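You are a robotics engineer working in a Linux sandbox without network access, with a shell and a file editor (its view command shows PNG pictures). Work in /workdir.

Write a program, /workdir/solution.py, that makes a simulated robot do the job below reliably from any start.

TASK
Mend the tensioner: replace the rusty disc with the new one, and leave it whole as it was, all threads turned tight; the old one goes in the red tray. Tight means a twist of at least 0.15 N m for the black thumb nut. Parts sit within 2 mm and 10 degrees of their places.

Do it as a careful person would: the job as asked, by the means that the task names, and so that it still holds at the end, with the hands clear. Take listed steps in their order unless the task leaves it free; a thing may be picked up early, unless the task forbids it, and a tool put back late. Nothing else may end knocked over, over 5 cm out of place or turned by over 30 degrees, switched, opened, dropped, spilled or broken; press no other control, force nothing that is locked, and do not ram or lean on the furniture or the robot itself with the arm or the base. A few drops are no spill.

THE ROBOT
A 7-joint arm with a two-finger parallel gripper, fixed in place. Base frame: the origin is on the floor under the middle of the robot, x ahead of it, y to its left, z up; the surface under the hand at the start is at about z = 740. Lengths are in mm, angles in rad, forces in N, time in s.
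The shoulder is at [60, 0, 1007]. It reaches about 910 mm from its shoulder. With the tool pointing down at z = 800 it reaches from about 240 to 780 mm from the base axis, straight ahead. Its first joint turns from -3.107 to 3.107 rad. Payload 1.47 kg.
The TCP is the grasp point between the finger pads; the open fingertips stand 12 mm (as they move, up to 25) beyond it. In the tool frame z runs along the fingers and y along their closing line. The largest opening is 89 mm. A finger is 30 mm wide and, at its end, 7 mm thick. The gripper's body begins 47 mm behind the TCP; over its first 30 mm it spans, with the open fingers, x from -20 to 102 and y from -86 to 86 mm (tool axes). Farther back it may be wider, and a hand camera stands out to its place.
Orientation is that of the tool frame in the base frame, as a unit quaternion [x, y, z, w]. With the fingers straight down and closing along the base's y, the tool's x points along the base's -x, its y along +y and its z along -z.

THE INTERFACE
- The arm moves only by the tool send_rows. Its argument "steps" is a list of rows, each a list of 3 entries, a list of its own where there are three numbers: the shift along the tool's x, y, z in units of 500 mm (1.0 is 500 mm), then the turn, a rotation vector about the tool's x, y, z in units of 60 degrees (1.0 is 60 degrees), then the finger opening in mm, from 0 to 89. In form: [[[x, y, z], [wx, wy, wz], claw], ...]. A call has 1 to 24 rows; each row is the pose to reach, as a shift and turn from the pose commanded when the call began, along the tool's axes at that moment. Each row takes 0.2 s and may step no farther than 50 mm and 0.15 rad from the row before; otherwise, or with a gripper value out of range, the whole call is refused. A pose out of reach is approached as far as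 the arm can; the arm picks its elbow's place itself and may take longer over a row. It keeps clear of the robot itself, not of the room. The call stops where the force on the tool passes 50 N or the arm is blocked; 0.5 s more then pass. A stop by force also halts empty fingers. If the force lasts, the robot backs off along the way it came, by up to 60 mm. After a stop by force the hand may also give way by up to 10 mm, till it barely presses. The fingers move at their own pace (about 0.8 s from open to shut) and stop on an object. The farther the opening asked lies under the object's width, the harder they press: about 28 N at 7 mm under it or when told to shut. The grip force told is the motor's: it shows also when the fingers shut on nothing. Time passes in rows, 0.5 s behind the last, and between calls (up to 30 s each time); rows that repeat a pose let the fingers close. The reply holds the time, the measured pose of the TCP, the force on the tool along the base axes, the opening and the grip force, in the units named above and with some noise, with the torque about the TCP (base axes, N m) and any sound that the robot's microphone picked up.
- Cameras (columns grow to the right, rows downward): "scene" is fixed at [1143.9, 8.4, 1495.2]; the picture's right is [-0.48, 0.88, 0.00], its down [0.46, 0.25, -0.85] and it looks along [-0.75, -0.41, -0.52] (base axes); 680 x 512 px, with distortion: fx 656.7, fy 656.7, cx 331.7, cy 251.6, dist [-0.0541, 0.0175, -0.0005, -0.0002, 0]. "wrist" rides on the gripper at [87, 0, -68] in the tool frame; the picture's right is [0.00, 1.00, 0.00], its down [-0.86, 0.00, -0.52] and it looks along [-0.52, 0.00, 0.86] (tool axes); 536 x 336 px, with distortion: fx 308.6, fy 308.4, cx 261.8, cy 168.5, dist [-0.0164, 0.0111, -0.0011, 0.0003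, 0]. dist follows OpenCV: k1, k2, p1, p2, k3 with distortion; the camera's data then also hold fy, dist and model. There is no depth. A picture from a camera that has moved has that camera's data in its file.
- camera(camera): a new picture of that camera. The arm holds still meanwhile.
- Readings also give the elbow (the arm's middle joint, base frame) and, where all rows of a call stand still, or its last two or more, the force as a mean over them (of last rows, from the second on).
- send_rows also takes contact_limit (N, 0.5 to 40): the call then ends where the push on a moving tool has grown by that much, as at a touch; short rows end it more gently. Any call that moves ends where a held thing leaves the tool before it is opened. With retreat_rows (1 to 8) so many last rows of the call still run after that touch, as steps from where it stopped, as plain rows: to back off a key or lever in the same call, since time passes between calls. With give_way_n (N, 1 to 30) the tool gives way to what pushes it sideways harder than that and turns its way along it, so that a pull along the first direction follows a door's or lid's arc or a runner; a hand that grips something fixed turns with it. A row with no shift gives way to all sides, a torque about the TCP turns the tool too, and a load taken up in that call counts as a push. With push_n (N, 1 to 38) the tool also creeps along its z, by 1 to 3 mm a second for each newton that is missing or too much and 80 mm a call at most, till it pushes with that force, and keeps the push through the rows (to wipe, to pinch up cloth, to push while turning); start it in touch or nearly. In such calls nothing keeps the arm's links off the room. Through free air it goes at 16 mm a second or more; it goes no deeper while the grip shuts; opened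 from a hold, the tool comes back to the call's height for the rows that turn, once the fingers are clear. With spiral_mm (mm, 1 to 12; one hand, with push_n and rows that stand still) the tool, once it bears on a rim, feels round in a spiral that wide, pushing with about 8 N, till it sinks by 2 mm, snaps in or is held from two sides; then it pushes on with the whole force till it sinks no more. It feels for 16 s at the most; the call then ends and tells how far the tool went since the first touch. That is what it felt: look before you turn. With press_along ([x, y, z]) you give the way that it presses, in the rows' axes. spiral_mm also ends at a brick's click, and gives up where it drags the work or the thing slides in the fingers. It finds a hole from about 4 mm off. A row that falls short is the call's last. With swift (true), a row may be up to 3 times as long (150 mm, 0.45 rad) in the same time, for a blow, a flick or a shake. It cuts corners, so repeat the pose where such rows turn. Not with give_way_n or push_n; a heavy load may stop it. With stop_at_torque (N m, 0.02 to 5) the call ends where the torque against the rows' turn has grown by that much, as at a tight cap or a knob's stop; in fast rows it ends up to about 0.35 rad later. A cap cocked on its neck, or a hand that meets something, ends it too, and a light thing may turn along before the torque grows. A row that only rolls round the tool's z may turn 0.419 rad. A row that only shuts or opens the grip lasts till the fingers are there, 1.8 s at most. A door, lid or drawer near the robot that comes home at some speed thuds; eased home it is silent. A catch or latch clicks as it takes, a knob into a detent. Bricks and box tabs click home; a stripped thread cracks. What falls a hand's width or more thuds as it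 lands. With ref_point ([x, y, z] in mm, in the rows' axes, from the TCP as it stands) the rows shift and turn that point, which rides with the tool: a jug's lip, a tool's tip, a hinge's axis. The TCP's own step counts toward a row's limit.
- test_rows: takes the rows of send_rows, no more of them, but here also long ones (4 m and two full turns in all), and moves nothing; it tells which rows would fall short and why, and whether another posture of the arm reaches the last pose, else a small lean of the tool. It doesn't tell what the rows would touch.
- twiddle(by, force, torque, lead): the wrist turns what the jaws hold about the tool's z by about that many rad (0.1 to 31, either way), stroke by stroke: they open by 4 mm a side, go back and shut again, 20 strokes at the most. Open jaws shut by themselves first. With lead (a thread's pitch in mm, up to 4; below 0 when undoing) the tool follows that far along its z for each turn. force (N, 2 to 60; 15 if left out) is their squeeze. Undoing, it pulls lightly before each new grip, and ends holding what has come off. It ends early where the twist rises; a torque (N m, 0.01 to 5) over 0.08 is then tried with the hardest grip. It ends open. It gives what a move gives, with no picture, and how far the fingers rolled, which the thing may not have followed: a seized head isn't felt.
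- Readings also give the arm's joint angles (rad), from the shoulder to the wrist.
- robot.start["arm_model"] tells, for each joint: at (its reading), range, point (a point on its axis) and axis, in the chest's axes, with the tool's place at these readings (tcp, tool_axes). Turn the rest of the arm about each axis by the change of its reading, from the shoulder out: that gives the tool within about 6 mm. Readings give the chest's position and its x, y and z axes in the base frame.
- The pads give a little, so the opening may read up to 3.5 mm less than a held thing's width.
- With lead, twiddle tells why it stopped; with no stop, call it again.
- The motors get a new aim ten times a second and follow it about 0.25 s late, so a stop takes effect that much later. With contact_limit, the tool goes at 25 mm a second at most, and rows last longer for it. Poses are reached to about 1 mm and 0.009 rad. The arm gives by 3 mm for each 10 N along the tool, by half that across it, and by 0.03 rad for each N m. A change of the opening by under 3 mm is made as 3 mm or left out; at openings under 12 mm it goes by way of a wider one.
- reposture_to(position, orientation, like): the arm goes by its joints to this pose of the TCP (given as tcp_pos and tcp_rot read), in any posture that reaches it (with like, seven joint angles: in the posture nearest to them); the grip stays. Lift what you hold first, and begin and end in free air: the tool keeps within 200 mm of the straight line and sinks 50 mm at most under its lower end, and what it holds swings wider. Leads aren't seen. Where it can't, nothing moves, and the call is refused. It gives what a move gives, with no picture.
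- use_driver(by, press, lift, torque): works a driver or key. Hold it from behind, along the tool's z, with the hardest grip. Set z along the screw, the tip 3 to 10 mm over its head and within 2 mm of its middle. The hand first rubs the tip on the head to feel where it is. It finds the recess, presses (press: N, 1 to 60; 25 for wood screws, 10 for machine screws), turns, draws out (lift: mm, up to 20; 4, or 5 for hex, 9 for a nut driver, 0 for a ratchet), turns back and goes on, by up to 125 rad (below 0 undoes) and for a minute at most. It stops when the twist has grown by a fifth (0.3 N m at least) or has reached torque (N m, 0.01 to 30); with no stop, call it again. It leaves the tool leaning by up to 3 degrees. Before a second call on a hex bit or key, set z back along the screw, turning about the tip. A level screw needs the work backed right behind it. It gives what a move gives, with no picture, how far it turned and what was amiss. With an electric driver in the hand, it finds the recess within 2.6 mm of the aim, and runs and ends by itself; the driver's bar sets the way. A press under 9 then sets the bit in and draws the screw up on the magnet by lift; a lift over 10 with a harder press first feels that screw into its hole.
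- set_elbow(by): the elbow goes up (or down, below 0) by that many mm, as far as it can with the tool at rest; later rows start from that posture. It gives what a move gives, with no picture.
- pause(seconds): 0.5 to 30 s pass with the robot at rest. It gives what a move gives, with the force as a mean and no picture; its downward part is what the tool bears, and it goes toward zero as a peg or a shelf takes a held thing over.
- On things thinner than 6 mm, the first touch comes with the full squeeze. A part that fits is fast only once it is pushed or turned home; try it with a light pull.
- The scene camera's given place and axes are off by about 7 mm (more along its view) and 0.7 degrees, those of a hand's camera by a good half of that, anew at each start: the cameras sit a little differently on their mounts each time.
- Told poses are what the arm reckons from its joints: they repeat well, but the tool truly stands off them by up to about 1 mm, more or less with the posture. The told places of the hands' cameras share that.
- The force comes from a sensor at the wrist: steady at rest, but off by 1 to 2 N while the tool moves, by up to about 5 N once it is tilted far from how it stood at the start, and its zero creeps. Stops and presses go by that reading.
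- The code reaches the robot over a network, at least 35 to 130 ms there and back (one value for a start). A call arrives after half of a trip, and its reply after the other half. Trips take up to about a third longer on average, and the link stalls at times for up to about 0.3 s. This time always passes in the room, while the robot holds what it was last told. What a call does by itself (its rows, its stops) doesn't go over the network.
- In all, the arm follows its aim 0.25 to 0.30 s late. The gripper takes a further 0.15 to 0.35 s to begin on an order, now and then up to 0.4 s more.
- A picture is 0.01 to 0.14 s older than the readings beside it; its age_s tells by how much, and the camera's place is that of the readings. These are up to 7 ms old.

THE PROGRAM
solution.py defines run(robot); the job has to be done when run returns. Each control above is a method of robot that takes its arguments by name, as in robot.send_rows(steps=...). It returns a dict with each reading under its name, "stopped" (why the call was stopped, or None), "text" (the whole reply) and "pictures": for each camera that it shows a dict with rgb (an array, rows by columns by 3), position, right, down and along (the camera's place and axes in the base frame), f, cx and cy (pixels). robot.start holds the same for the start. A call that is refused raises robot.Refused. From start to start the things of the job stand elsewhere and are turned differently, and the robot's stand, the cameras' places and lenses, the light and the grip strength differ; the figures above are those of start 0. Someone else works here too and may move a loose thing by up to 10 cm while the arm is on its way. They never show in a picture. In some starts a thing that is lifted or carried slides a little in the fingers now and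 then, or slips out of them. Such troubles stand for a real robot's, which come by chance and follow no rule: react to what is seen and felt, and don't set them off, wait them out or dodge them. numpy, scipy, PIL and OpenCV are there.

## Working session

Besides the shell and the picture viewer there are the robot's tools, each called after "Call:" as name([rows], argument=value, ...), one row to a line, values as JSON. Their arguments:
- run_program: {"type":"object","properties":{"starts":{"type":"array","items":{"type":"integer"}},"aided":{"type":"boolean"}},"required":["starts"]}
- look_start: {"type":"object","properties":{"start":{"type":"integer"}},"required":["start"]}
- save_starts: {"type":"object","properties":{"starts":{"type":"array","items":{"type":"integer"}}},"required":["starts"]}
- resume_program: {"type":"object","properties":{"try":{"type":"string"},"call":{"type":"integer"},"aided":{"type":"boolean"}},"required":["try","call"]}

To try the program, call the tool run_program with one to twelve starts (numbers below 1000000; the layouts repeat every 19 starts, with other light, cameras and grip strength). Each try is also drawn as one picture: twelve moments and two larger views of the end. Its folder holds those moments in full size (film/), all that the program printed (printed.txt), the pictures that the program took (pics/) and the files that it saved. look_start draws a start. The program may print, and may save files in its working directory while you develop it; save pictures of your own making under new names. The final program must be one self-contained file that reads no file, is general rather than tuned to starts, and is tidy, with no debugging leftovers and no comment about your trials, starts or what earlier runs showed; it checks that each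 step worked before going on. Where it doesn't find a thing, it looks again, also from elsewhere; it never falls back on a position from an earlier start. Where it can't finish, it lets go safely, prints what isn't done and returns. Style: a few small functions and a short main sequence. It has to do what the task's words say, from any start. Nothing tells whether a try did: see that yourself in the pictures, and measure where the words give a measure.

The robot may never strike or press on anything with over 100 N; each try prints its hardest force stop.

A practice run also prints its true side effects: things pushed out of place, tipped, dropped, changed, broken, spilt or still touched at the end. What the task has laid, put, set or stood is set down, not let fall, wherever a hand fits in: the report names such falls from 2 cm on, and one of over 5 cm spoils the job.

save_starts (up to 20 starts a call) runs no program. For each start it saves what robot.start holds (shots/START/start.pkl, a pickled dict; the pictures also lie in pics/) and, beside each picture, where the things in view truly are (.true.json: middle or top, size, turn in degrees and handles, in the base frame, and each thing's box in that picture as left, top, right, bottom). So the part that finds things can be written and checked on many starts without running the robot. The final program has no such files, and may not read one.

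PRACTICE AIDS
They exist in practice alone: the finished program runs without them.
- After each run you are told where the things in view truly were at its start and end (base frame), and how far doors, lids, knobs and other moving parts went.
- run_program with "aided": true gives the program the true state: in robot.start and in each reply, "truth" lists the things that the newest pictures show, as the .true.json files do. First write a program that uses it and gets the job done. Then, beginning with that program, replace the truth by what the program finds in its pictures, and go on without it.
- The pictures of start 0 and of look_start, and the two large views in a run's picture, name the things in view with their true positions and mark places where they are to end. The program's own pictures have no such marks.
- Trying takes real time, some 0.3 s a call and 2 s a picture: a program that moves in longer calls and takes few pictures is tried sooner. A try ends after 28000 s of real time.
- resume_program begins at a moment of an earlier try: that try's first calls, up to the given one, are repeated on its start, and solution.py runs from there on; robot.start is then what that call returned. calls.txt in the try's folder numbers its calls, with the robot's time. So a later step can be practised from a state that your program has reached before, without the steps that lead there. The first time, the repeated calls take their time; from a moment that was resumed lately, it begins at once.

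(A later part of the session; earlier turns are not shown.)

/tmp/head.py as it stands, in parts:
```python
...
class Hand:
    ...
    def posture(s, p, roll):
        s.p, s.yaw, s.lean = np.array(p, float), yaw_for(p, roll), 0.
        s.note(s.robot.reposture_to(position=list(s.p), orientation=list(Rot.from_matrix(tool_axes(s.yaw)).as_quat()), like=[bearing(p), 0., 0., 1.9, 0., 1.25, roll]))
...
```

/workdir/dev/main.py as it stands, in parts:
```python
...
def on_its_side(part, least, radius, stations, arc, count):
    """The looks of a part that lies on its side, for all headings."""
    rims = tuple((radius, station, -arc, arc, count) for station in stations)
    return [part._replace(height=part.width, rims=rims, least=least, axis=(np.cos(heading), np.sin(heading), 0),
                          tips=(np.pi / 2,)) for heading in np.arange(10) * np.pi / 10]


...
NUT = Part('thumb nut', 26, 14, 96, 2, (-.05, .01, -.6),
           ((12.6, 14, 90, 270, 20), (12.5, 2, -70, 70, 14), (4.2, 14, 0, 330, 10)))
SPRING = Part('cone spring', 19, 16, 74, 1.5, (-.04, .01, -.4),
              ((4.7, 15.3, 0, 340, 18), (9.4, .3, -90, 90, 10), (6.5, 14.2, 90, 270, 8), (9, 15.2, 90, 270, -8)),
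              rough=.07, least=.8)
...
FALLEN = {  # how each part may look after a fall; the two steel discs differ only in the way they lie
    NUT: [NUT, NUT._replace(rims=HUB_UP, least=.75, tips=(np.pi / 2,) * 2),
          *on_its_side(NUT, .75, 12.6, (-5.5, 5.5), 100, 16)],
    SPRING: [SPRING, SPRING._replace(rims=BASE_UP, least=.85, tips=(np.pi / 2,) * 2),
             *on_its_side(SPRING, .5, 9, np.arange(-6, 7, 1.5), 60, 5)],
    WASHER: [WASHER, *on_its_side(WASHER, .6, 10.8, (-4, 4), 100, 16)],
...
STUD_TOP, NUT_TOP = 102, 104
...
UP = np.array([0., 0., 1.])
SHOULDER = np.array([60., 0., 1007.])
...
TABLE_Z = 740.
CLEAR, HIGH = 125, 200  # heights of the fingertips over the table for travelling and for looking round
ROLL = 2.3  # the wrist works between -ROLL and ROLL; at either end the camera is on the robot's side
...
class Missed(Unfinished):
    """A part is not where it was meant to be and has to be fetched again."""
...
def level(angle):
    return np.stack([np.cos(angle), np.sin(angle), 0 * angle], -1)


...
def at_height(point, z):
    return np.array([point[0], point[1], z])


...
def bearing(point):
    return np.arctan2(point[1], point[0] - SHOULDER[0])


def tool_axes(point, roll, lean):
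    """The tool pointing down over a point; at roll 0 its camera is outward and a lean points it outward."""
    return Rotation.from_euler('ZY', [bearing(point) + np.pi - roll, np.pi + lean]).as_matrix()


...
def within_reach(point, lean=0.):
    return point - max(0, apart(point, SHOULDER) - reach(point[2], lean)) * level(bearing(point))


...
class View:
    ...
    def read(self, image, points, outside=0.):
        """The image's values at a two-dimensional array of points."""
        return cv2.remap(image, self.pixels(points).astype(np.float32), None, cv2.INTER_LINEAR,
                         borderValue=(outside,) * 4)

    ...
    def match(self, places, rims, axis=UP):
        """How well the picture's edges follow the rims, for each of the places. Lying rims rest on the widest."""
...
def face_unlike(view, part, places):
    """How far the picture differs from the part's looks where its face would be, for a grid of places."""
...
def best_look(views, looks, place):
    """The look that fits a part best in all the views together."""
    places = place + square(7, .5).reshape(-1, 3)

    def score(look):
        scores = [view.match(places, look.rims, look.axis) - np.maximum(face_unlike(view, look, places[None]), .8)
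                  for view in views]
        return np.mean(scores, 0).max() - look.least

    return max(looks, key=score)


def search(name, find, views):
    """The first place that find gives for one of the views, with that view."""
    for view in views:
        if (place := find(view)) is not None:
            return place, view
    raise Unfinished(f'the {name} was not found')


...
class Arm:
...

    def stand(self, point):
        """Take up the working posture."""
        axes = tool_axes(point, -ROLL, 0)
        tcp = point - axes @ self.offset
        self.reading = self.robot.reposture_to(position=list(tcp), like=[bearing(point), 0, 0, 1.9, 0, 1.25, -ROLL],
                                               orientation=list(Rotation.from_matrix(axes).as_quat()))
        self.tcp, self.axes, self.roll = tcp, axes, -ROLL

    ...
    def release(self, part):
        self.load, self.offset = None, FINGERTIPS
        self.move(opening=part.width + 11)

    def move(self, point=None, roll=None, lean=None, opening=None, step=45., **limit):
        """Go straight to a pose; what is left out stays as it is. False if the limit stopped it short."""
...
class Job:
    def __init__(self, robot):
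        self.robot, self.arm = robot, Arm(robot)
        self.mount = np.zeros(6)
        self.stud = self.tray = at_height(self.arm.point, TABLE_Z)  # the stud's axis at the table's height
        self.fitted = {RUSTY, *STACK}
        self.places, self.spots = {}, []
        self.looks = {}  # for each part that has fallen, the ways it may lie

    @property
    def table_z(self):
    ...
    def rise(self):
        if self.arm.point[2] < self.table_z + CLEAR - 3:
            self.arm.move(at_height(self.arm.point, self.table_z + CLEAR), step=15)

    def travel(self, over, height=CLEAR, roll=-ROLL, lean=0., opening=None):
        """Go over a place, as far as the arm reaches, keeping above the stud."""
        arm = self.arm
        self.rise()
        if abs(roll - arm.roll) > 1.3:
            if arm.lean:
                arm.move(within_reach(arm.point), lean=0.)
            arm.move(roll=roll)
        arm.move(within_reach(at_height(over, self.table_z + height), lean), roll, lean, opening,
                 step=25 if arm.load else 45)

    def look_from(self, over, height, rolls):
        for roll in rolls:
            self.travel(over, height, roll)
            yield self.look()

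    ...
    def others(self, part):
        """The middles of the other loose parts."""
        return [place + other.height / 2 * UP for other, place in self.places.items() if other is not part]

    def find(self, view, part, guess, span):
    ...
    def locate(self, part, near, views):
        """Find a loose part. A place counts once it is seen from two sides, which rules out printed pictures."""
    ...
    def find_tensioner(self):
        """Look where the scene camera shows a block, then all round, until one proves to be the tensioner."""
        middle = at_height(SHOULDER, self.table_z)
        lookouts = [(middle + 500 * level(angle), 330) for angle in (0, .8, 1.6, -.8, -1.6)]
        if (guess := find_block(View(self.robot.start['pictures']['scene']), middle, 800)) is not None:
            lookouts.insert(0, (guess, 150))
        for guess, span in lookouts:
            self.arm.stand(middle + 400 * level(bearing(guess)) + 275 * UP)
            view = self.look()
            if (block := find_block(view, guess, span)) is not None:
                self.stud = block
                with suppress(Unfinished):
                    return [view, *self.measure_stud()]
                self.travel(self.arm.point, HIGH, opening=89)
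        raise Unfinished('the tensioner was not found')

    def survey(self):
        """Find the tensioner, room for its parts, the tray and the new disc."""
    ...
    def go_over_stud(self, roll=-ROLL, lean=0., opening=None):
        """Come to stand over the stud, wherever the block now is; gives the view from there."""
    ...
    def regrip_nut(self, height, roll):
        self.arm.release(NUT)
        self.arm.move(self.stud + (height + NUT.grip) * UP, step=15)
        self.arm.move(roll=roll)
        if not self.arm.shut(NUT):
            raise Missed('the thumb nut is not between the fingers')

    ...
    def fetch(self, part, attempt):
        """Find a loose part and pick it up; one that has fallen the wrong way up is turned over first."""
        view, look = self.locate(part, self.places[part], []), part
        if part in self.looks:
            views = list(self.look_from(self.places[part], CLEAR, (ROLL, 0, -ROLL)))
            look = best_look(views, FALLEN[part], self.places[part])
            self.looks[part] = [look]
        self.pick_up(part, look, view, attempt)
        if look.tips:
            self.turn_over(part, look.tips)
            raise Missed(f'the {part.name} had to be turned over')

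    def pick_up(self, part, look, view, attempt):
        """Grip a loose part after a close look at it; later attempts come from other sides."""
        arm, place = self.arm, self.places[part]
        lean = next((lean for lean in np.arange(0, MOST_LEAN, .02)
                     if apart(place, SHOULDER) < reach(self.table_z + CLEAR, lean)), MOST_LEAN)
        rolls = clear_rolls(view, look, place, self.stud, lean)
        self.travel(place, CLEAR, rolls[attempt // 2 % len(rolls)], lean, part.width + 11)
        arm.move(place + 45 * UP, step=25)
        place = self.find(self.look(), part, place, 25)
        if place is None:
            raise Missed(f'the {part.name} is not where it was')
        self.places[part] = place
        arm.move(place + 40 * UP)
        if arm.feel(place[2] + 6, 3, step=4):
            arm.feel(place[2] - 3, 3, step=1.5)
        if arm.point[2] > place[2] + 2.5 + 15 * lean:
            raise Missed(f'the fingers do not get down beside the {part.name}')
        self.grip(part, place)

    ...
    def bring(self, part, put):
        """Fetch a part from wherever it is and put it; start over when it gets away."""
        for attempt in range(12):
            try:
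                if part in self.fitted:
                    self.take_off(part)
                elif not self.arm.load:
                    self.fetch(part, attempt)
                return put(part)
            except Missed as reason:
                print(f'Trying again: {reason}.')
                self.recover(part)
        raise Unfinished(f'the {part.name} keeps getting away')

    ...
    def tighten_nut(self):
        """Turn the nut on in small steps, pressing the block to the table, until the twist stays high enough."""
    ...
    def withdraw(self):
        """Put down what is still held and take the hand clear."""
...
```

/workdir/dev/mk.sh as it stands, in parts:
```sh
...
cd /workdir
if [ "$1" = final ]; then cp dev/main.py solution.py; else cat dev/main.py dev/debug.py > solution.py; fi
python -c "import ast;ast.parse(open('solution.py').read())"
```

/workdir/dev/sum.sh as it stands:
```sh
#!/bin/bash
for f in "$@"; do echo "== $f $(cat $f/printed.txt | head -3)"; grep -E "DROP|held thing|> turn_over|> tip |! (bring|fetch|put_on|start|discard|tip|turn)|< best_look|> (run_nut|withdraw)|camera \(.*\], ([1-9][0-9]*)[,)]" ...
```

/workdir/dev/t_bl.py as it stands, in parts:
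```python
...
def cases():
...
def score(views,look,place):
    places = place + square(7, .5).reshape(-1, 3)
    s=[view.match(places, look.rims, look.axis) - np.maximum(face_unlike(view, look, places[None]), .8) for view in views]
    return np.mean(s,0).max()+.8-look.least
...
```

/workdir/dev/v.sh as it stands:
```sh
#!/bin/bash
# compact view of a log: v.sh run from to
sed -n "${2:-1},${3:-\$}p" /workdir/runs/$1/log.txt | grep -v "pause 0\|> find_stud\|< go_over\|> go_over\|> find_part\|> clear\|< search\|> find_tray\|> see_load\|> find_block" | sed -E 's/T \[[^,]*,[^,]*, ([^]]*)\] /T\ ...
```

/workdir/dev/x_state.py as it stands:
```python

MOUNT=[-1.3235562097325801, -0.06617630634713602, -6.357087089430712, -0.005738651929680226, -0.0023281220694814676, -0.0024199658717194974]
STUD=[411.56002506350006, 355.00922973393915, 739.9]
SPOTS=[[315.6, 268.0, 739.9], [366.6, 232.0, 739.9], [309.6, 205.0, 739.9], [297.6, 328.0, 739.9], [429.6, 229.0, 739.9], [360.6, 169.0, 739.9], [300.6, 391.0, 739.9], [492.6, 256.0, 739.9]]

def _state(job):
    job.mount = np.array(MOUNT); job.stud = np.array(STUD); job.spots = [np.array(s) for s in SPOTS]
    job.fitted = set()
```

```bash
cd /workdir; python - <<'E'
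s=open('dev/main.py').read()
def rep(a,b):
    global s
    assert s.count(a)==1,(a,s.count(a))
    s=s.replace(a,b)
rep("*on_its_side(SPRING, .5, 9,","*on_its_side(SPRING._replace(rough=.09), .5, 9,")
rep('''    """The look that fits a part best in all the views together."""''','''    """The look that fits a part best in all the views together, or None if it is something else."""''')
rep('''        scores = [view.match(places, look.rims, look.axis) - np.maximum(face_unlike(view, look, places[None]), .8)
                  for view in views]
        return np.mean(scores, 0).max() - look.least

    return max(looks, key=score)
''','''        matches = [view.match(places, look.rims, look.axis) for view in views]
        doubts = [np.maximum(face_unlike(view, look, places[None]) - .8, 0) for view in views]
        return np.max(np.mean(matches, 0) - np.mean(doubts, 0)) - look.least

    best = max(looks, key=score)
    return best if score(best) > .1 else None
''')
rep('''        self.looks = {}  # for each part that has fallen, the ways it may lie
''','''        self.looks = {}  # for each part that has fallen, the ways it may lie
        self.lookalikes = []  # places of things mistaken for the part that is being fetched
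''')
rep('''        """The middles of the other loose parts."""
        return [place + other.height / 2 * UP for other, place in self.places.items() if other is not part]
''','''        """The middles of the other loose things."""
        parts = [place + other.height / 2 * UP for other, place in self.places.items() if other is not part]
        return parts + [place + part.height / 2 * UP for place in self.lookalikes]
''')
rep('''        view, look = self.locate(part, self.places[part], []), part
        if part in self.looks:
            views = list(self.look_from(self.places[part], CLEAR, (ROLL, 0, -ROLL)))
            look = best_look(views, FALLEN[part], self.places[part])
            self.looks[part] = [look]
        self.pick_up(part, look, view, attempt)
''','''        near = self.places[part]
        view = self.locate(part, near, [])
        look = self.inspect(part, near) if part in self.looks else part
        self.pick_up(part, look, view, attempt)
''')
rep('''    def pick_up(self, part, look, view, attempt):''','''    def inspect(self, part, near):
        """See from three sides how a fallen part lies; if it is not the part, the search goes back to near."""
        place = self.places[part]
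        look = best_look(list(self.look_from(place, CLEAR, (ROLL, 0, -ROLL))), FALLEN[part], place)
        if look is None:
            self.lookalikes.append(place)
            self.places[part] = near
            raise Missed(f'something else was taken for the {part.name}')
        self.looks[part] = [look]
        return look

    def pick_up(self, part, look, view, attempt):''')
rep('''        for attempt in range(12):
            try:''','''        self.lookalikes = []
        for attempt in range(12):
            try:''')
open('dev/main.py','w').write(s)
E
cd dev; python - <<'E'
from t_bl import *
import collections
o=collections.Counter()
for d,c,part,place,views,lab_,tilt in cases(): o[part.name,lab_,best_look(views,FALLEN[part],place) is not None]+=1
print(o)
E
```

```text
Counter({('cone spring', 'none', False): 42, ('brass washer', 'true', True): 35, ('cone spring', 'true', True): 34, ('thumb nut', 'true', True): 21, ('new disc', 'true', True): 19, ('upper disc', 'true', True): 18, ('rusty disc', 'true', True): 4, ('new disc', '?', True): 3, ('brass washer', '?', True): 2, ('rusty disc', '?', True): 1})
```

```bash
cd /workdir; for f in runs/026_start75 runs/026_start76 runs/034_start300 runs/034_start30[4-9] runs/034_start31*; do echo -n "$(basename $f) "; sed -n '/> tighten_nut/,/> check_height/p' $f/log.txt | grep -o "T \[[^]]*\]" | awk -F, '{printf "%d ", $3*100+0.5}'; echo; done
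```

```text
026_start75 0 0 0 0 0 0 1 3 8 14 15 14 11 19 22 24 22 24 0 
026_start76 0 -1 0 0 1 1 5 6 13 14 19 22 20 18 19 0 
034_start300 -1 0 0 0 0 0 0 1 8 17 15 16 13 22 17 22 16 15 23 18 21 0 
034_start304 0 0 0 0 0 0 1 1 11 14 16 18 20 24 26 26 0 
034_start305 0 0 0 0 0 0 0 -1 12 11 13 21 23 25 25 23 0 
034_start306 0 0 0 0 0 1 0 0 8 20 19 19 22 24 -1 
034_start307 0 0 0 0 0 0 -3 0 8 13 18 20 22 19 20 0 
034_start308 0 -1 -1 -1 0 0 1 1 7 11 18 17 19 23 24 15 21 0 
034_start309 0 0 0 0 0 0 0 0 9 14 20 20 20 20 25 0 
034_start310 -1 0 0 0 0 -1 0 1 9 13 11 18 21 20 22 25 -1 
034_start311 0 0 0 0 0 0 0 -1 10 11 16 20 21 17 20 30 29 0 
```

```bash
cd /workdir; cat dev/mkstate.py; tail -8 runs/034_start300/calls.txt; grep -n "camera" runs/034_start300/log.txt | tail -2 | cut -c1-80; grep -n "> unscrew_nut" -B2 runs/034_start300/log.txt | cut -c1-100;  grep -B3 "> unscrew_nut" runs/034_start300/log.txt | head -0; grep "#[0-9]" runs/034_start300/log.txt | sed -n '38,44p' | cut -c1-90
```

```text
import pickle,sys,re
run,n=sys.argv[1],int(sys.argv[2])
r=pickle.load(open(f'/workdir/runs/{run}/v{n:03d}.pkl','rb'))
l=[l for l in open(f'/workdir/runs/{run}/log.txt') if '< parking_spots' in l][0]
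spots=[[float(x) for x in m.split()] for m in re.findall(r'\[([^\]]*)\]',l)]
open('/workdir/dev/x_state.py','w').write(f"\nMOUNT={r['mount'].tolist()}\nSTUD={r['stud'].tolist()}\nSPOTS={spots}\n"+'''
def _state(job):
    job.mount = np.array(MOUNT); job.stud = np.array(STUD); job.spots = [np.array(s) for s in SPOTS]
    job.fitted = set()
''')
340 541.4 s send_rows
341 542.3 s send_rows
342 545.5 s send_rows
343 546.3 s send_rows
344 547.8 s send_rows
345 548.6 s send_rows
346 550.1 s send_rows
347 551.7 s send_rows
494: 420.8        #263 camera ('black', [656.0, 196.0, 843.0], 0, 157)
568: 520.7      #319 camera ('brass', [655.0, 197.0, 810.0], 0) ('black', [656.0
73-  37.4      < find_part [613.8 365.8 757.9] cpu 0.0
74-  37.4    < locate . cpu 4.6
75:  37.4  > unscrew_nut 
  48.9      #38 pause 0 p [655.1 195.  889.4] F [ 0.  -0.1  0.3] T [0.01, 0.02, 0.0] w 36.
  48.9      #39 camera
  50.0      #40 send_ 1 p [655.1 195.  889.4] F [ 0.  -0.1  0.3] T [0.01, -0.01, 0.0] w 36
  51.2      #41 send_ 3 p [655.4 194.5 856.6] F [-0.1  0.   0.1] T [0.0, -0.01, 0.0] w 36.
  52.1      #42 send_ 1 p [655.3 194.5 856.7] F [-0.1 -0.   0.1] T [0.01, -0.02, 0.0] w 36
  53.5      #43 send_ 1 p [655.8 194.4 856.8] F [ 0.7 -0.2  0. ] T [0.02, -0.05, 0.0] w 25
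  56.6    #44 send_ 12 p [655.1 196.5 857.2] F [-0.3  2.4 -0.2] T [-0.01, -0.02, -0.02] w 
```

```bash
cd /workdir; cat > dev/x_break.py <<'E'

def _undo(job, label):
    arm = job.arm
    job.go_over_stud(ROLL, opening=NUT.width + 11)
    job.regrip_nut(NUT_TOP - NUT.height + 1, ROLL)
    arm.move(arm.point - 2.5 * UP)
    t = []; yaw = []
    for k in range(22):
        arm.move(roll=arm.roll - .02); t.append(round(-100 * arm.reading['ft_torque'][2]))
    print(label, t); arm.release(NUT)
    job.go_over_stud(ROLL, opening=NUT.width + 11)
def _run(robot):
    job = Job(robot); job.survey()
    _undo(job, 'as found')
    for k in range(2):
        job.tighten_nut(); _undo(job, 'after mine')
    job.withdraw()
E
cat dev/main.py dev/debug.py dev/x_break.py > solution.py
```

```text
(no output)
```

Call:
run_program(starts=[300,76,304], aided=true)

```text
start 300: the program ran to its end; ended at 196 s after 187 calls; force stops 0; side effects: none; picture: runs/036_start300/film.png
truly, at the start (base frame, mm): green service block middle [656.0, 196.0, 791.0], turned -89.0 degrees; disc middle [614.0, 366.0, 760.0], turned 81.0 degrees; disc middle [656.0, 196.0, 804.0], turned -89.0 degrees; brass pressure washer middle [656.0, 196.0, 810.0], turned -89.0 degrees; cone spring middle [656.0, 196.0, 822.0], turned -89.0 degrees; black thumb nut middle [656.0, 196.0, 837.0], turned -89.0 degrees; rusty disc middle [656.0, 196.0, 800.0], turned -89.0 degrees; red tray top [690.0, 13.0, 744.0], turned -75.0 degrees; red tray middle [690.0, 13.0, 751.0], turned -75.0 degrees
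truly, at the end (base frame, mm): green service block middle [656.0, 196.0, 791.0], turned -89.0 degrees; disc middle [614.0, 366.0, 760.0], turned 81.0 degrees; disc middle [656.0, 196.0, 804.0], turned -88.0 degrees; brass pressure washer middle [656.0, 196.0, 810.0], turned -88.0 degrees; cone spring middle [656.0, 196.0, 822.0], turned -87.0 degrees; black thumb nut middle [656.0, 196.0, 837.0], turned -98.0 degrees; rusty disc middle [656.0, 196.0, 800.0], turned -88.0 degrees; red tray top [690.0, 13.0, 744.0], turned -75.0 degrees; red tray middle [690.0, 13.0, 751.0], turned -75.0 degrees; peg board middle [652.0, 421.0, 752.0], turned -99.0 degrees; tensioner leaflet middle [925.0, 225.0, 873.0], turned -105.0 degrees
as found [5, 8, 5, 5, 5, 5, 5, 6, 4, 4, 4, 3, 4, 3, 3, 3, 3, 3, 3, 3, 3, 3]
The thumb nut is tight with 0.21 N m.
after mine [17, 17, 16, 22, 19, 15, 17, 14, 19, 15, 22, 11, 13, 13, 14, 11, 13, 11, 13, 8, 11, 8]
The thumb nut is tight with 0.20 N m.
after mine [10, 18, 16, 13, 18, 22, 17, 17, 19, 21, 17, 21, 13, 14, 11, 14, 16, 11, 8, 11, 11, 9]

start 76: the program ran to its end; ended at 197 s after 187 calls; force stops 0; side effects: none; picture: runs/036_start76/film.png
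truly, at the start (base frame, mm): green service block middle [277.0, -511.0, 791.0], turned 143.0 degrees; disc middle [422.0, -419.0, 760.0], turned 8.0 degrees; disc middle [277.0, -511.0, 804.0], turned 143.0 degrees; brass pressure washer middle [277.0, -511.0, 810.0], turned 143.0 degrees; cone spring middle [277.0, -511.0, 822.0], turned 143.0 degrees; black thumb nut middle [277.0, -511.0, 837.0], turned 143.0 degrees; rusty disc middle [277.0, -511.0, 800.0], turned 143.0 degrees; red tray top [94.0, -430.0, 744.0], turned 146.0 degrees; red tray middle [94.0, -430.0, 751.0], turned 146.0 degrees
truly, at the end (base frame, mm): green service block middle [277.0, -511.0, 791.0], turned 143.0 degrees; disc middle [422.0, -419.0, 760.0], turned 8.0 degrees; disc middle [277.0, -511.0, 804.0], turned 144.0 degrees; brass pressure washer middle [277.0, -511.0, 810.0], turned 145.0 degrees; cone spring middle [277.0, -511.0, 822.0], turned 145.0 degrees; black thumb nut middle [277.0, -511.0, 837.0], turned 137.0 degrees; rusty disc middle [277.0, -511.0, 800.0], turned 144.0 degrees; red tray top [94.0, -430.0, 744.0], turned 146.0 degrees; red tray middle [94.0, -430.0, 751.0], turned 146.0 degrees; peg board middle [486.0, -440.0, 752.0], turned -172.0 degrees; tensioner leaflet middle [291.0, -760.0, 873.0], turned 162.0 degrees
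as found [5, 4, 5, 5, 6, 7, 5, 7, 3, 5, 3, 3, 3, 5, 3, 3, 4, 2, 4, 3, 4, 4]
The thumb nut is tight with 0.22 N m.
after mine [13, 21, 22, 12, 18, 19, 12, 14, 17, 17, 14, 13, 18, 10, 17, 8, 8, 8, 10, 6, 9, 9]
The thumb nut is tight with 0.22 N m.
after mine [18, 21, 20, 13, 21, 19, 14, 18, 19, 14, 16, 17, 14, 12, 12, 13, 10, 8, 12, 15, 11, 9]

start 304: the program ran to its end; ended at 199 s after 187 calls; force stops 0; side effects: none; picture: runs/036_start304/film.png
truly, at the start (base frame, mm): green service block middle [277.0, -511.0, 791.0], turned 143.0 degrees; disc middle [422.0, -419.0, 760.0], turned 8.0 degrees; disc middle [277.0, -511.0, 804.0], turned 143.0 degrees; brass pressure washer middle [277.0, -511.0, 810.0], turned 143.0 degrees; cone spring middle [277.0, -511.0, 822.0], turned 143.0 degrees; black thumb nut middle [277.0, -511.0, 837.0], turned 143.0 degrees; rusty disc middle [277.0, -511.0, 800.0], turned 143.0 degrees; red tray top [94.0, -430.0, 744.0], turned 146.0 degrees; red tray middle [94.0, -430.0, 751.0], turned 146.0 degrees; tensioner leaflet middle [291.0, -760.0, 873.0], turned 162.0 degrees
truly, at the end (base frame, mm): green service block middle [277.0, -511.0, 791.0], turned 143.0 degrees; disc middle [422.0, -419.0, 760.0], turned 8.0 degrees; disc middle [277.0, -511.0, 804.0], turned 144.0 degrees; brass pressure washer middle [277.0, -511.0, 810.0], turned 145.0 degrees; cone spring middle [277.0, -511.0, 822.0], turned 145.0 degrees; black thumb nut middle [277.0, -511.0, 837.0], turned 137.0 degrees; rusty disc middle [277.0, -511.0, 800.0], turned 144.0 degrees; red tray top [94.0, -430.0, 744.0], turned 146.0 degrees; red tray middle [94.0, -430.0, 751.0], turned 146.0 degrees; peg board middle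 [486.0, -440.0, 752.0], turned -172.0 degrees; tensioner leaflet middle [291.0, -760.0, 873.0], turned 162.0 degrees
as found [5, 8, 7, 4, 7, 5, 3, 4, 2, 5, 5, 3, 3, 3, 4, 2, 3, 3, 4, 2, 1, 1]
The thumb nut is tight with 0.23 N m.
after mine [13, 19, 16, 12, 18, 11, 12, 17, 15, 16, 18, 10, 13, 17, 13, 8, 10, 9, 10, 12, 12, 8]
The thumb nut is tight with 0.25 N m.
after mine [14, 20, 13, 17, 22, 18, 19, 16, 16, 20, 14, 14, 15, 11, 13, 10, 14, 10, 8, 13, 10, 9]
```

```bash
cd /workdir; cp dev/main.py dev/main_v29.py; cat dev/main.py dev/debug.py dev/x_drop.py > solution.py; sed -i "s/print(f'Trying again: {reason}.')/pass/" solution.py
```

```text
(no output)
```

Call:
run_program(starts=[17,3,7,14,16,18], aided=true)

```text
start 17: the program ran to its end; ended at 750 s after 500 calls; force stops 0; side effects: none; picture: runs/037_start17/film.png
truly, at the start (base frame, mm): green service block middle [412.0, 356.0, 791.0], turned -86.0 degrees; disc middle [493.0, 478.0, 760.0], turned 120.0 degrees; disc middle [412.0, 356.0, 804.0], turned -86.0 degrees; brass pressure washer middle [412.0, 356.0, 810.0], turned -86.0 degrees; cone spring middle [412.0, 356.0, 822.0], turned -86.0 degrees; black thumb nut middle [412.0, 356.0, 837.0], turned -86.0 degrees; rusty disc middle [412.0, 356.0, 800.0], turned -86.0 degrees; red tray top [514.0, 111.0, 744.0], turned -112.0 degrees; red tray middle [514.0, 111.0, 751.0], turned -112.0 degrees; tensioner leaflet middle [772.0, 365.0, 873.0], turned -97.0 degrees
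truly, at the end (base frame, mm): green service block middle [412.0, 356.0, 791.0], turned -86.0 degrees; disc middle [412.0, 356.0, 800.0], turned 9.0 degrees; disc middle [412.0, 355.0, 804.0], turned -85.0 degrees; brass pressure washer middle [412.0, 355.0, 810.0], turned -85.0 degrees; cone spring middle [412.0, 356.0, 822.0], turned 167.0 degrees; black thumb nut middle [412.0, 356.0, 837.0], turned 96.0 degrees; rusty disc middle [516.0, 109.0, 746.0], turned 92.0 degrees; red tray top [514.0, 111.0, 744.0], turned -112.0 degrees; red tray middle [514.0, 111.0, 751.0], turned -112.0 degrees; peg board middle [488.0, 545.0, 752.0], turned -60.0 degrees
The thumb nut is tight with 0.19 N m.

start 3: the program ran to its end; ended at 1517 s after 920 calls; force stops 0; side effects: none; picture: runs/037_start3/film.png
truly, at the start (base frame, mm): green service block middle [655.0, 317.0, 791.0], turned -103.0 degrees; disc middle [677.0, 439.0, 760.0], turned 94.0 degrees; disc middle [655.0, 317.0, 804.0], turned -103.0 degrees; brass pressure washer middle [655.0, 317.0, 810.0], turned -103.0 degrees; cone spring middle [655.0, 317.0, 822.0], turned -103.0 degrees; black thumb nut middle [655.0, 317.0, 837.0], turned -103.0 degrees; rusty disc middle [655.0, 317.0, 800.0], turned -103.0 degrees; red tray top [648.0, 98.0, 744.0], turned -95.0 degrees; red tray middle [648.0, 98.0, 751.0], turned -95.0 degrees
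truly, at the end (base frame, mm): green service block middle [653.0, 319.0, 791.0], turned -101.0 degrees; disc middle [653.0, 319.0, 800.0], turned 146.0 degrees; disc middle [653.0, 319.0, 804.0], turned -101.0 degrees; brass pressure washer middle [653.0, 318.0, 810.0], turned -164.0 degrees; cone spring middle [653.0, 318.0, 822.0], turned -101.0 degrees; black thumb nut middle [653.0, 319.0, 837.0], turned 132.0 degrees; rusty disc middle [649.0, 98.0, 746.0], turned -122.0 degrees; red tray top [648.0, 98.0, 744.0], turned -95.0 degrees; red tray middle [648.0, 98.0, 751.0], turned -95.0 degrees; peg board middle [702.0, 501.0, 752.0], turned -86.0 degrees; tensioner leaflet middle [910.0, 235.0, 873.0], turned -93.0 degrees
The thumb nut is tight with 0.21 N m.

start 7: the program ran to its end; ended at 506 s after 319 calls; force stops 1, the hardest at 50 N; side effects: none; picture: runs/037_start7/film.png
truly, at the start (base frame, mm): green service block middle [623.0, 146.0, 791.0], turned -104.0 degrees; disc middle [531.0, 345.0, 760.0], turned 69.0 degrees; disc middle [623.0, 146.0, 804.0], turned -104.0 degrees; brass pressure washer middle [623.0, 146.0, 810.0], turned -104.0 degrees; cone spring middle [623.0, 146.0, 822.0], turned -104.0 degrees; black thumb nut middle [623.0, 146.0, 837.0], turned -104.0 degrees; rusty disc middle [623.0, 146.0, 800.0], turned -104.0 degrees; red tray top [551.0, -34.0, 744.0], turned -69.0 degrees; red tray middle [551.0, -34.0, 751.0], turned -69.0 degrees
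truly, at the end (base frame, mm): 
Stopped: the arm did not get where it was sent. Not done: take off the upper disc, lay the rusty disc in the tray, put on the new disc, put on the upper disc, put on the brass washer, put on the cone spring, start the nut on its thread, run the nut down, tighten the nut, check the height of the stack.

start 14: the program ran to its end; ended at 851 s after 566 calls; force stops 0; side effects: none; picture: runs/037_start14/film.png
truly, at the start (base frame, mm): green service block middle [599.0, 339.0, 791.0], turned -134.0 degrees; disc middle [570.0, 469.0, 760.0], turned 101.0 degrees; disc middle [599.0, 339.0, 804.0], turned -134.0 degrees; brass pressure washer middle [599.0, 339.0, 810.0], turned -134.0 degrees; cone spring middle [599.0, 339.0, 822.0], turned -134.0 degrees; black thumb nut middle [599.0, 339.0, 837.0], turned -134.0 degrees; rusty disc middle [599.0, 339.0, 800.0], turned -134.0 degrees; red tray top [594.0, 112.0, 744.0], turned -92.0 degrees; red tray middle [594.0, 112.0, 751.0], turned -92.0 degrees
truly, at the end (base frame, mm): green service block middle [598.0, 339.0, 791.0], turned -134.0 degrees; disc middle [598.0, 340.0, 800.0], turned -8.0 degrees; disc middle [598.0, 340.0, 804.0], turned -132.0 degrees; brass pressure washer middle [599.0, 339.0, 810.0], turned -178.0 degrees; cone spring middle [598.0, 339.0, 822.0], turned -154.0 degrees; black thumb nut middle [598.0, 339.0, 837.0], turned 47.0 degrees; rusty disc middle [597.0, 109.0, 746.0], turned 164.0 degrees; red tray top [594.0, 112.0, 744.0], turned -92.0 degrees; red tray middle [594.0, 112.0, 751.0], turned -92.0 degrees; peg board middle [588.0, 534.0, 752.0], turned -79.0 degrees; tensioner leaflet middle [850.0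, 283.0, 873.0], turned -99.0 degrees
The thumb nut is tight with 0.21 N m.

start 16: the program ran to its end; ended at 608 s after 405 calls; force stops 0; side effects: none; picture: runs/037_start16/film.png
truly, at the start (base frame, mm): green service block middle [195.0, -468.0, 791.0], turned 135.0 degrees; disc middle [388.0, -473.0, 760.0], turned 0.0 degrees; disc middle [195.0, -468.0, 804.0], turned 135.0 degrees; brass pressure washer middle [195.0, -468.0, 810.0], turned 135.0 degrees; cone spring middle [195.0, -468.0, 822.0], turned 135.0 degrees; black thumb nut middle [195.0, -468.0, 837.0], turned 135.0 degrees; rusty disc middle [195.0, -468.0, 800.0], turned 135.0 degrees; red tray top [28.0, -479.0, 744.0], turned -161.0 degrees; red tray middle [28.0, -479.0, 751.0], turned -161.0 degrees; yellow t-shirt middle [-244.0, -572.0, 748.0], its own corners (two of the hem, then the upper outer ends) [[-123.0, -638.0, 742.0], [-125.0, -631.0, 756.0], [-225.0, -709.0, 749.0], [-235.0, -718.0, 750.0]], the middle of its top edge [-147.0, -476.0, 763.0], 32% lying open; tensioner leaflet middle [190.0, -713.0, 873.0], turned -173.0 degrees
truly, at the end (base frame, mm): green service block middle [194.0, -468.0, 791.0], turned 135.0 degrees; disc middle [194.0, -469.0, 800.0], turned 48.0 degrees; disc middle [195.0, -468.0, 804.0], turned 111.0 degrees; brass pressure washer middle [194.0, -468.0, 810.0], turned -39.0 degrees; cone spring middle [230.0, -342.0, 748.0], turned 149.0 degrees; black thumb nut middle [167.0, -340.0, 747.0], turned -9.0 degrees; rusty disc middle [26.0, -481.0, 746.0], turned 87.0 degrees; red tray top [28.0, -479.0, 744.0], turned -161.0 degrees; red tray middle [28.0, -479.0, 751.0], turned -161.0 degrees; peg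 board middle [448.0, -503.0, 752.0], turned -180.0 degrees; tensioner leaflet middle [190.0, -713.0, 873.0], turned -173.0 degrees
Stopped: the arm did not get where it was sent. Not done: put on the cone spring, start the nut on its thread, run the nut down, tighten the nut, check the height of the stack.

start 18: the program ran to its end; ended at 767 s after 527 calls; force stops 0; side effects: none; picture: runs/037_start18/film.png
truly, at the start (base frame, mm): green service block middle [478.0, 151.0, 791.0], turned -81.0 degrees; disc middle [568.0, 331.0, 760.0], turned 90.0 degrees; disc middle [478.0, 151.0, 804.0], turned -81.0 degrees; brass pressure washer middle [478.0, 151.0, 810.0], turned -81.0 degrees; cone spring middle [478.0, 151.0, 822.0], turned -81.0 degrees; black thumb nut middle [478.0, 151.0, 837.0], turned -81.0 degrees; rusty disc middle [478.0, 151.0, 800.0], turned -81.0 degrees; red tray top [532.0, -36.0, 744.0], turned -74.0 degrees; peg board middle [598.0, 391.0, 752.0], turned -90.0 degrees; red tray middle [532.0, -36.0, 751.0], turned -74.0 degrees; tensioner leaflet middle [838.0, 184.0, 873.0], turned -103.0 degrees
truly, at the end (base frame, mm): green service block middle [478.0, 151.0, 791.0], turned -81.0 degrees; disc middle [478.0, 152.0, 800.0], turned -108.0 degrees; disc middle [478.0, 152.0, 804.0], turned -80.0 degrees; brass pressure washer middle [478.0, 151.0, 810.0], turned 100.0 degrees; cone spring middle [478.0, 152.0, 822.0], turned -94.0 degrees; black thumb nut middle [478.0, 151.0, 837.0], turned 5.0 degrees; rusty disc middle [538.0, -36.0, 746.0], turned -104.0 degrees; red tray top [533.0, -36.0, 744.0], turned -74.0 degrees; red tray middle [533.0, -36.0, 751.0], turned -74.0 degrees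; peg board middle [598.0, 391.0, 752.0], turned -90.0 degrees
The thumb nut is tight with 0.24 N m.
```

```bash
cd /workdir; for s in 7 16; do echo == $s; n=$(grep -n "did not get" runs/037_start$s/log.txt | head -1 | cut -d: -f1); W=150 dev/v.sh 037_start$s $((n-14)) $((n+1)) | grep -v find_; done; W=110 dev/sum.sh runs/037_start3 | cut -c1-100 | paste - -
```

```text
== 7
 475.1 #302 camera ('brass', [445.0, 76.0, 744.0], 0)
 476.4 #303 3 p [621.3 145.7 846. ] F [ 0.3 0.1 -0.5] T0.0 w 38.9 
 479.0 #304 10 c3 p [621.7 146. 827. ] F [ 0.1 0. -0.4] T0.0 w 38.9 
 479.0 > grip upper disc [621.7 146.6 801.7]
 480.2 #305 1 p [621.8 146. 827. ] F [ 0.1 -0.1 -0.3] T0.0 w 28.1 
 480.2 hold upper disc [621.7 146.6 801.7] offset [ 0.4 0.5 25.3]
 483.3 #306 12 c12 p [621.5 146.1 871.3] F [ 0.2 -0.1 -0.7] T-0.02 w 28.1 
 484.3 #307 2 p [621.6 145.9 890.2] F [ 0. -0.1 -0.7] T-0.02 w 28.1 
 486.5 #308 8 p [525.5 232.6 890.3] F [ 0.2 0. -0.4] T-0.02 w 28.1 
 489.0 #309 9 p [536.3 211. 874.6] F [ 0.3 0.2 -0.7] T0.04 w 28.1 
 490.2 #310 2 p [535.3 212.9 820.1] F [ 0.4 -0.2 -0.9] T0.02 w 28.1 STOP2
 490.2 ! bring Unfinished the arm did not get where it was sent
 490.2 > withdraw 
== 16
 582.6 #390 camera
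 583.6 #391 1 p [ 256.9 -429.1 803.9] F [-0.1 0.1 0.3] T0.0 w 30.0 
 586.1 #392 9 c3 p [ 256.8 -429. 769.9] F [-0.3 0.2 0.1] T0.01 w 30.0 
 587.8 #393 6 c3 p [ 256.6 -429.4 764.9] F [-0.3 0. 0.4] T0.0 w 30.0 STOP6
 587.8 > grip cone spring [ 257.3 -429.4 740. ]
 589.1 #394 1 p [ 256.6 -429.3 765.2] F [-0.3 0.4 0.7] T0.0 w 19.1 
 589.1 hold cone spring [ 257.3 -429.4 740. ] offset [ 0.4 0.6 25.2]
 592.3 #395 13 c12 p [ 257.2 -428.8 815.1] F [-0.3 0.5 -0.2] T0.0 w 19.1 
 592.3 > put_on cone spring
 593.9 #396 5 p [ 257.1 -428.6 890.3] F [-0.2 0.2 -0.1] T0.0 w 19.1 
 595.2 #397 4 p [ 221.4 -451.1 890.3] F [-0.3 -0.4 0.1] T0.0 w 19.1 out of reach, approached as far as the arm can: row 3 (row 3: joint 1 at its end (
 595.2 ! go_over_stud Unfinished the arm did not get where it was sent
 595.2 ! put_on Unfinished the arm did not get where it was sent
== runs/037_start3 The thumb nut is tight with 0.21 N m.	 158.6 DROP thumb nut
 168.0 #104 camera ('black', [494.0, 174.0, 747.0], 180, 77)	 186.7 < best_look thumb nut tips 2 axis 0.0 0.0 
 203.6 > turn_over thumb nut (1.57,1.57)	 243.4 > tip thumb nut [443.7 205. 740.3] 1.57
 269.3 > tip thumb nut [439.4 212.9 740.3] 1.57	 294.9 ! fetch Missed the thumb nut had to be turned over
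 319.4 < best_look thumb nut 	 481.9 DROP new disc
 510.5 < best_look new disc 	 530.8 ! put_on Missed the new disc has slipped
 538.2 #327 camera ('disc', [448.0, 226.0, 742.0], 180)	 559.2 < best_look upper disc tips 1 axis 0.0 0.0 
 575.8 > turn_over new disc (1.83)	 619.1 > tip new disc [412.9 188.4 740.3] 1.83
 644.8 ! fetch Missed the new disc had to be turned over	 669.2 < best_look new disc 
 691.4 #421 send_ 2 slip	 691.4 ! put_on Missed the new disc has slipped
 727.3 < best_look new disc 	 823.4 DROP brass washer
 833.0 #512 camera ('brass', [480.0, 174.0, 744.0], 180)	 850.3 < best_look brass washer 
 927.4 < best_look thumb nut 	 949.9 DROP thumb nut
 955.2 ! start_thread Missed dropped	 978.3 < best_look thumb nut tips 2 axis 0.0 0.0 
 993.6 > turn_over thumb nut (1.57,1.57)	1033.1 > tip thumb nut [443.7 205. 740.3] 1.57
1058.8 > tip thumb nut [439.4 212.9 740.3] 1.57	1084.0 ! fetch Missed the thumb nut had to be turned over
1109.3 < best_look thumb nut 	1159.0 ! start_thread Missed the thumb nut is not between the fingers
1225.7 < best_look thumb nut tips 2 axis 0.0 0.0 	1240.7 > turn_over thumb nut (1.57,1.57)
1281.1 > tip thumb nut [443.6 205. 740.3] 1.57	1307.1 > tip thumb nut [439.4 213. 740.3] 1.57
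1332.7 ! fetch Missed the thumb nut had to be turned over	1356.9 < best_look thumb nut 
1406.1 > run_nut_down 	1513.1 > withdraw 
```

```bash
cd /workdir; grep "#397" runs/037_start16/log.txt | cut -c1-420; python - <<'E'
import pickle,glob,numpy as np
np.set_printoptions(precision=2,suppress=True,linewidth=200)
for run,step in (('037_start16',5),('034_start301',8),('026_start76',8)):
    print(run)
    for f in sorted(glob.glob(f'/workdir/runs/{run}/v*.pkl'))[::step]:
        r=pickle.load(open(f,'rb'))['last']; print(' ',f[-7:-4],round(r['time_s']),np.array(r['joint angles']),np.array(r['tcp_pos']).round(),np.array(r['elbow']).round())
E
```

```text
 595.2        #397 send_ 4 p [ 221.4 -451.1  890.3] F [-0.3 -0.4  0.1] T [0.05, -0.03, 0.0] w 19.1 j [ 1.6 -2.8]  out of reach, approached as far as the arm can: row 3 (row 3: joint 1 at its end (1 is at the shoulder); short by 15.0 mm and 0.035 rad)
037_start16
  003 6 [-1.26 -0.27 -0.04  2.11 -0.01  1.3  -2.29] [ 169. -385. 1039.] [  50.   25. 1303.]
  020 21 [-1.07  0.15 -0.23  2.09  0.04  0.9   2.27] [ 194. -469.  890.] [  95.  -89. 1289.]
  097 152 [-1.27  0.15 -0.02  2.09  0.    0.9  -2.31] [ 194. -469.  890.] [  87.  -92. 1289.]
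  158 252 [-0.93 -0.07  0.03  2.13  0.    1.08 -1.61] [ 341. -349.  964.] [  81.  -25. 1303.]
  183 286 [-1.33  0.08 -0.3   2.11  0.03  0.96 -2.33] [  30. -475.  915.] [  62.  -75. 1295.]
  214 333 [-1.06 -0.45 -0.02  2.63 -0.01  0.96 -2.29] [ 212. -283.  914.] [  19.   69. 1294.]
  245 376 [-0.9   0.04  0.09  2.24 -0.01  0.87  0.01] [ 371. -327.  889.] [ 103.  -46. 1298.]
  273 417 [-1.22 -0.1  -0.23  2.68 -0.04  0.57 -2.27] [ 104. -345.  810.] [  56.  -23. 1304.]
  304 460 [-1.36 -0.38 -0.2   2.65 -0.1   0.87 -2.22] [  60. -329.  889.] [  37.   58. 1298.]
  324 484 [-2.14 -0.1   0.67  2.36  0.08  0.86 -0.06] [ 102. -413.  890.] [  80.  -28. 1303.]
  355 534 [-1.83  0.01  0.72  2.56 -0.01  0.58 -2.29] [ 230. -343.  809.] [  83.  -49. 1300.]
  386 578 [-3.06 -0.34  1.85  2.14  0.4   0.95 -2.6 ] [ 256. -429.  890.] [ 174.  -42. 1279.]
034_start301
  003 8 [-1.19 -0.27 -0.06  2.11 -0.01  1.3  -2.29] [ 181. -382. 1040.] [  47.   24. 1303.]
  034 38 [-1.25  0.17 -0.04  2.12  0.01  0.85 -2.31] [ 195. -467.  874.] [  89.  -96. 1287.]
  158 252 [-0.93  0.39 -0.04  1.69  0.02  1.07 -2.31] [ 386. -471.  914.] [ 154. -129. 1258.]
  211 334 [-0.88  0.15 -0.42  2.11  0.08  0.89 -2.36] [ 195. -466.  890.] [ 102.  -84. 1289.]
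  314 498 [-0.88  0.15 -0.42  2.1   0.08  0.89 -2.36] [ 194. -467.  889.] [ 102.  -85. 1289.]
026_start76
  003 7 [-1.05 -0.27 -0.09  2.11 -0.03  1.3  -2.28] [ 222. -366. 1039.] [  42.   22. 1303.]
  034 39 [-1.18  0.37  0.01  1.83 -0.    0.94 -2.3 ] [ 275. -512.  876.] [ 120. -144. 1261.]
  158 254 [-0.87  0.33  0.02  1.77 -0.01  1.04 -2.3 ] [ 422. -420.  914.] [ 153. -110. 1268.]
  208 329 [-0.5   0.48 -0.71  1.76  0.36  1.03  2.06] [ 314. -501.  890.] [ 193. -111. 1249.]
  244 373 [-1.21  0.38  0.12  1.78 -0.06  0.99 -2.26] [ 314. -501.  890.] [ 121. -144. 1260.]
  298 462 [-0.56 -0.01 -0.06  2.29 -0.01  0.86  2.3 ] [ 415. -252.  890.] [ 100.  -29. 1301.]
  346 534 [-0.75  0.02 -0.26  2.18  0.01  0.95 -2.31] [ 303. -386.  914.] [  92.  -48. 1299.]
```

```bash
cd /workdir; python - <<'E'
import glob,re,numpy as np
for k in ('018','019','026','034','025','035','037'):
    o=[]
    for d in sorted(glob.glob(f'runs/{k}_*')):
        j=np.array([m.split() for m in re.findall(r' j \[([^]]*)\]',open(d+'/log.txt').read())],float)
        if len(j): o.append('%s:%.1f/%.1f'%(d.split('start')[1],j[np.abs(j[:,0]).argmax(),0],np.abs(j[:,1]).max()))
    print(k,*o)
L=[l for l in open('runs/037_start16/log.txt') if ' j [' in l]
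prev=0
for l in L:
    j=float(re.search(r' j \[([^]]*)\]',l)[1].split()[0])
    if abs(j-prev)>.29: print(re.sub(r' +',' ',re.sub(r'F \[.*\] w',' w',l.strip()))[:100])
    prev=j
E
```

```text
018 46:1.1/2.6 55:0.7/2.5 56:-0.5/2.4 57:-1.0/2.4 58:0.5/2.4 59:-0.6/2.4 60:-0.7/2.3 61:-0.9/2.4 62:0.4/2.4 63:-0.7/2.4 64:0.7/2.4 65:1.0/2.6
019 56:-0.5/3.0
026 66:-0.6/2.3 67:-0.7/2.3 68:0.6/2.5 69:-0.6/2.4 70:-0.8/2.3 71:-0.8/2.3 72:-0.8/2.3 73:-1.3/2.4 74:0.6/2.5 75:1.6/2.4 76:-1.1/2.7 77:0.6/2.4
034 300:-0.8/2.3 301:-1.1/2.4 302:0.6/2.4 303:0.5/2.4 304:-1.0/2.4 305:0.5/2.4 306:-0.7/2.4 307:-0.7/2.3 308:-1.0/2.4 309:0.5/2.4 310:0.8/2.4 311:-0.7/2.4
025 1:1.2/2.8 10:1.7/2.6 12:1.1/2.9 13:-1.1/2.8 17:0.9/3.0 2:1.1/2.8 4:-2.7/3.0 5:2.6/2.8
035 0:-1.6/2.8 11:2.3/2.8 13:-2.3/2.8 2:-0.8/2.6 5:2.6/2.8 9:-0.9/2.7
037 14:1.1/2.8 16:2.0/2.9 17:1.8/2.8 18:1.6/2.7 3:2.6/2.9 7:-2.1/2.9
45.8 #36 send_ 12 p [ 194.7 -468.9 889.6] w 16.5 j [-0.3 2.3]
55.5 #44 send_ 12 p [ 194.9 -468. 857.6] w 26.1 j [ 0.2 -2.3]
60.6 #47 send_ 12 p [ 193.7 -468.5 857.1] w 37.0 j [-0.3 2.2]
64.8 #49 send_ 12 p [ 195. -467.8 857.9] w 25.7 j [ 0.1 -2.3]
70.1 #52 send_ 12 p [ 194.1 -469.1 858. ] w 37.0 j [-0.3 2.2]
74.7 #54 send_ 12 p [ 194.9 -468.1 858.6] w 26.1 j [ 0.1 -2.3]
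79.8 #57 send_ 12 p [ 194.3 -468.4 858.4] w 37.0 j [-0.3 2.3]
84.3 #59 send_ 12 p [ 194.7 -467.9 859.5] w 26.1 j [ 0.2 -2.3]
89.4 #62 send_ 12 p [ 193.9 -468.5 859.3] w 37.0 j [-0.3 2.3]
93.8 #64 send_ 12 p [ 194.8 -467.5 860.2] w 25.7 j [ 0.2 -2.3]
98.9 #67 send_ 12 p [ 193.7 -468.6 859.9] w 37.0 j [-0.3 2.3]
103.4 #69 send_ 12 p [ 194.9 -467.7 861. ] w 26.1 j [ 0.2 -2.3]
108.7 #72 send_ 12 p [ 194.2 -468.7 860.9] w 37.0 j [-0.3 2.3]
113.2 #74 send_ 12 p [ 194.7 -467.9 861.8] w 26.1 j [ 0.1 -2.3]
119.9 #78 send_ 12 p [ 194. -469.2 860.8] w 37.0 j [-0.3 2.2]
124.4 #80 send_ 12 p [ 194.8 -468.2 862.1] w 25.7 j [ 0.1 -2.3]
130.8 #84 send_ 12 p [ 194.4 -468.7 862.9] w 37.0 j [-0.4 2.2]
135.3 #86 send_ 12 p [ 194.1 -468.7 863.1] w 26.1 j [ 0.1 -2.3]
284.7 #181 send_ 15 p [ 30.4 -475.4 914.6] w 28.1 j [-0.3 -2.3]
398.8 #260 send_ 10 p [ 193.7 -467.9 890.1] w 28.1 j [-0.1 -2.3]
432.7 #281 send_ 9 p [ 20.6 -326.4 875.7] w 22.4 j [-0.8 -2.8]
438.7 #285 send_ 9 p [ 43.2 -327.2 890.7] w 50.5 j [-0.2 -1.5]
450.3 #293 send_ 10 p [ 43.7 -327.4 964.3] w 88.8 j [0.5 2.1]
454.4 #297 send_ 6 p [ 60.9 -328.7 889.1] w 88.8 j [ 0.2 -0.1]
458.3 #301 send_ 6 p [ 60. -328.8 889.2] w 88.8 j [-0.2 -2.2]
477.6 #317 send_ 10 p [ 60.4 -328.5 964.7] w 88.4 j [0.6 2. ]
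478.8 #318 send_ 3 p [ 102. -413.1 889.6] w 88.4 j [0.9 2.2]
491.6 #329 send_ 11 p [ 101.6 -412.6 889. ] w 88.4 j [0.8 1.6]
567.2 #375 send_ 10 p [ 340.4 -348.2 964.5] w 88.8 j [1.4 1.8]
568.8 #376 send_ 4 p [ 256.5 -428.8 888.5] w 88.8 j [1.7 1.8]
596.8 #398 send_ 5 p [ 228.8 -341.9 889.8] w 19.1 j [ 1.2 -2.8]
598.5 #399 send_ 5 p [ 230.3 -342.8 789. ] w 19.1 j [ 1.8 -2.7]
605.6 #403 send_ 9 p [ 230. -341.9 890.1] w 30.4 j [ 1.1 -2.7]
```

```bash
cd /workdir; python - <<'E'
s=open('dev/main.py').read()
def rep(a,b):
    global s
    assert s.count(a)==1,(a,s.count(a))
    s=s.replace(a,b)
rep('''    def stand(self, point):
        """Take up the working posture."""
        axes = tool_axes(point, -ROLL, 0)
''','''    def wound_up(self):
        """Whether the first and third joints have drifted far against each other."""
        first, _, third = self.reading['joint angles'][:3]
        return abs(first) > 2.2 or abs(third) > 1.4

    def face(self, place):
        """Take up the working posture, high over the table and turned towards a place."""
        point = at_height(SHOULDER, TABLE_Z + 275) + 400 * level(bearing(place))
        axes = tool_axes(point, -ROLL, 0)
''')
rep('''            self.arm.stand(middle + 400 * level(bearing(guess)) + 275 * UP)
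''','''            self.arm.face(guess)
''')
rep('''        self.rise()
        if abs(roll - arm.roll) > 1.3:''','''        self.rise()
        if arm.wound_up():
            arm.move(within_reach(at_height(arm.point, self.table_z + HIGH)), lean=0.)
            arm.face(arm.point)
        if abs(roll - arm.roll) > 1.3:''')
open('dev/main.py','w').write(s)
E
cp dev/main.py dev/main_v30.py; cat dev/main.py dev/debug.py dev/x_drop.py > solution.py; sed -i "s/print(f'Trying again: {reason}.')/pass/" solution.py
```

```text
(no output)
```

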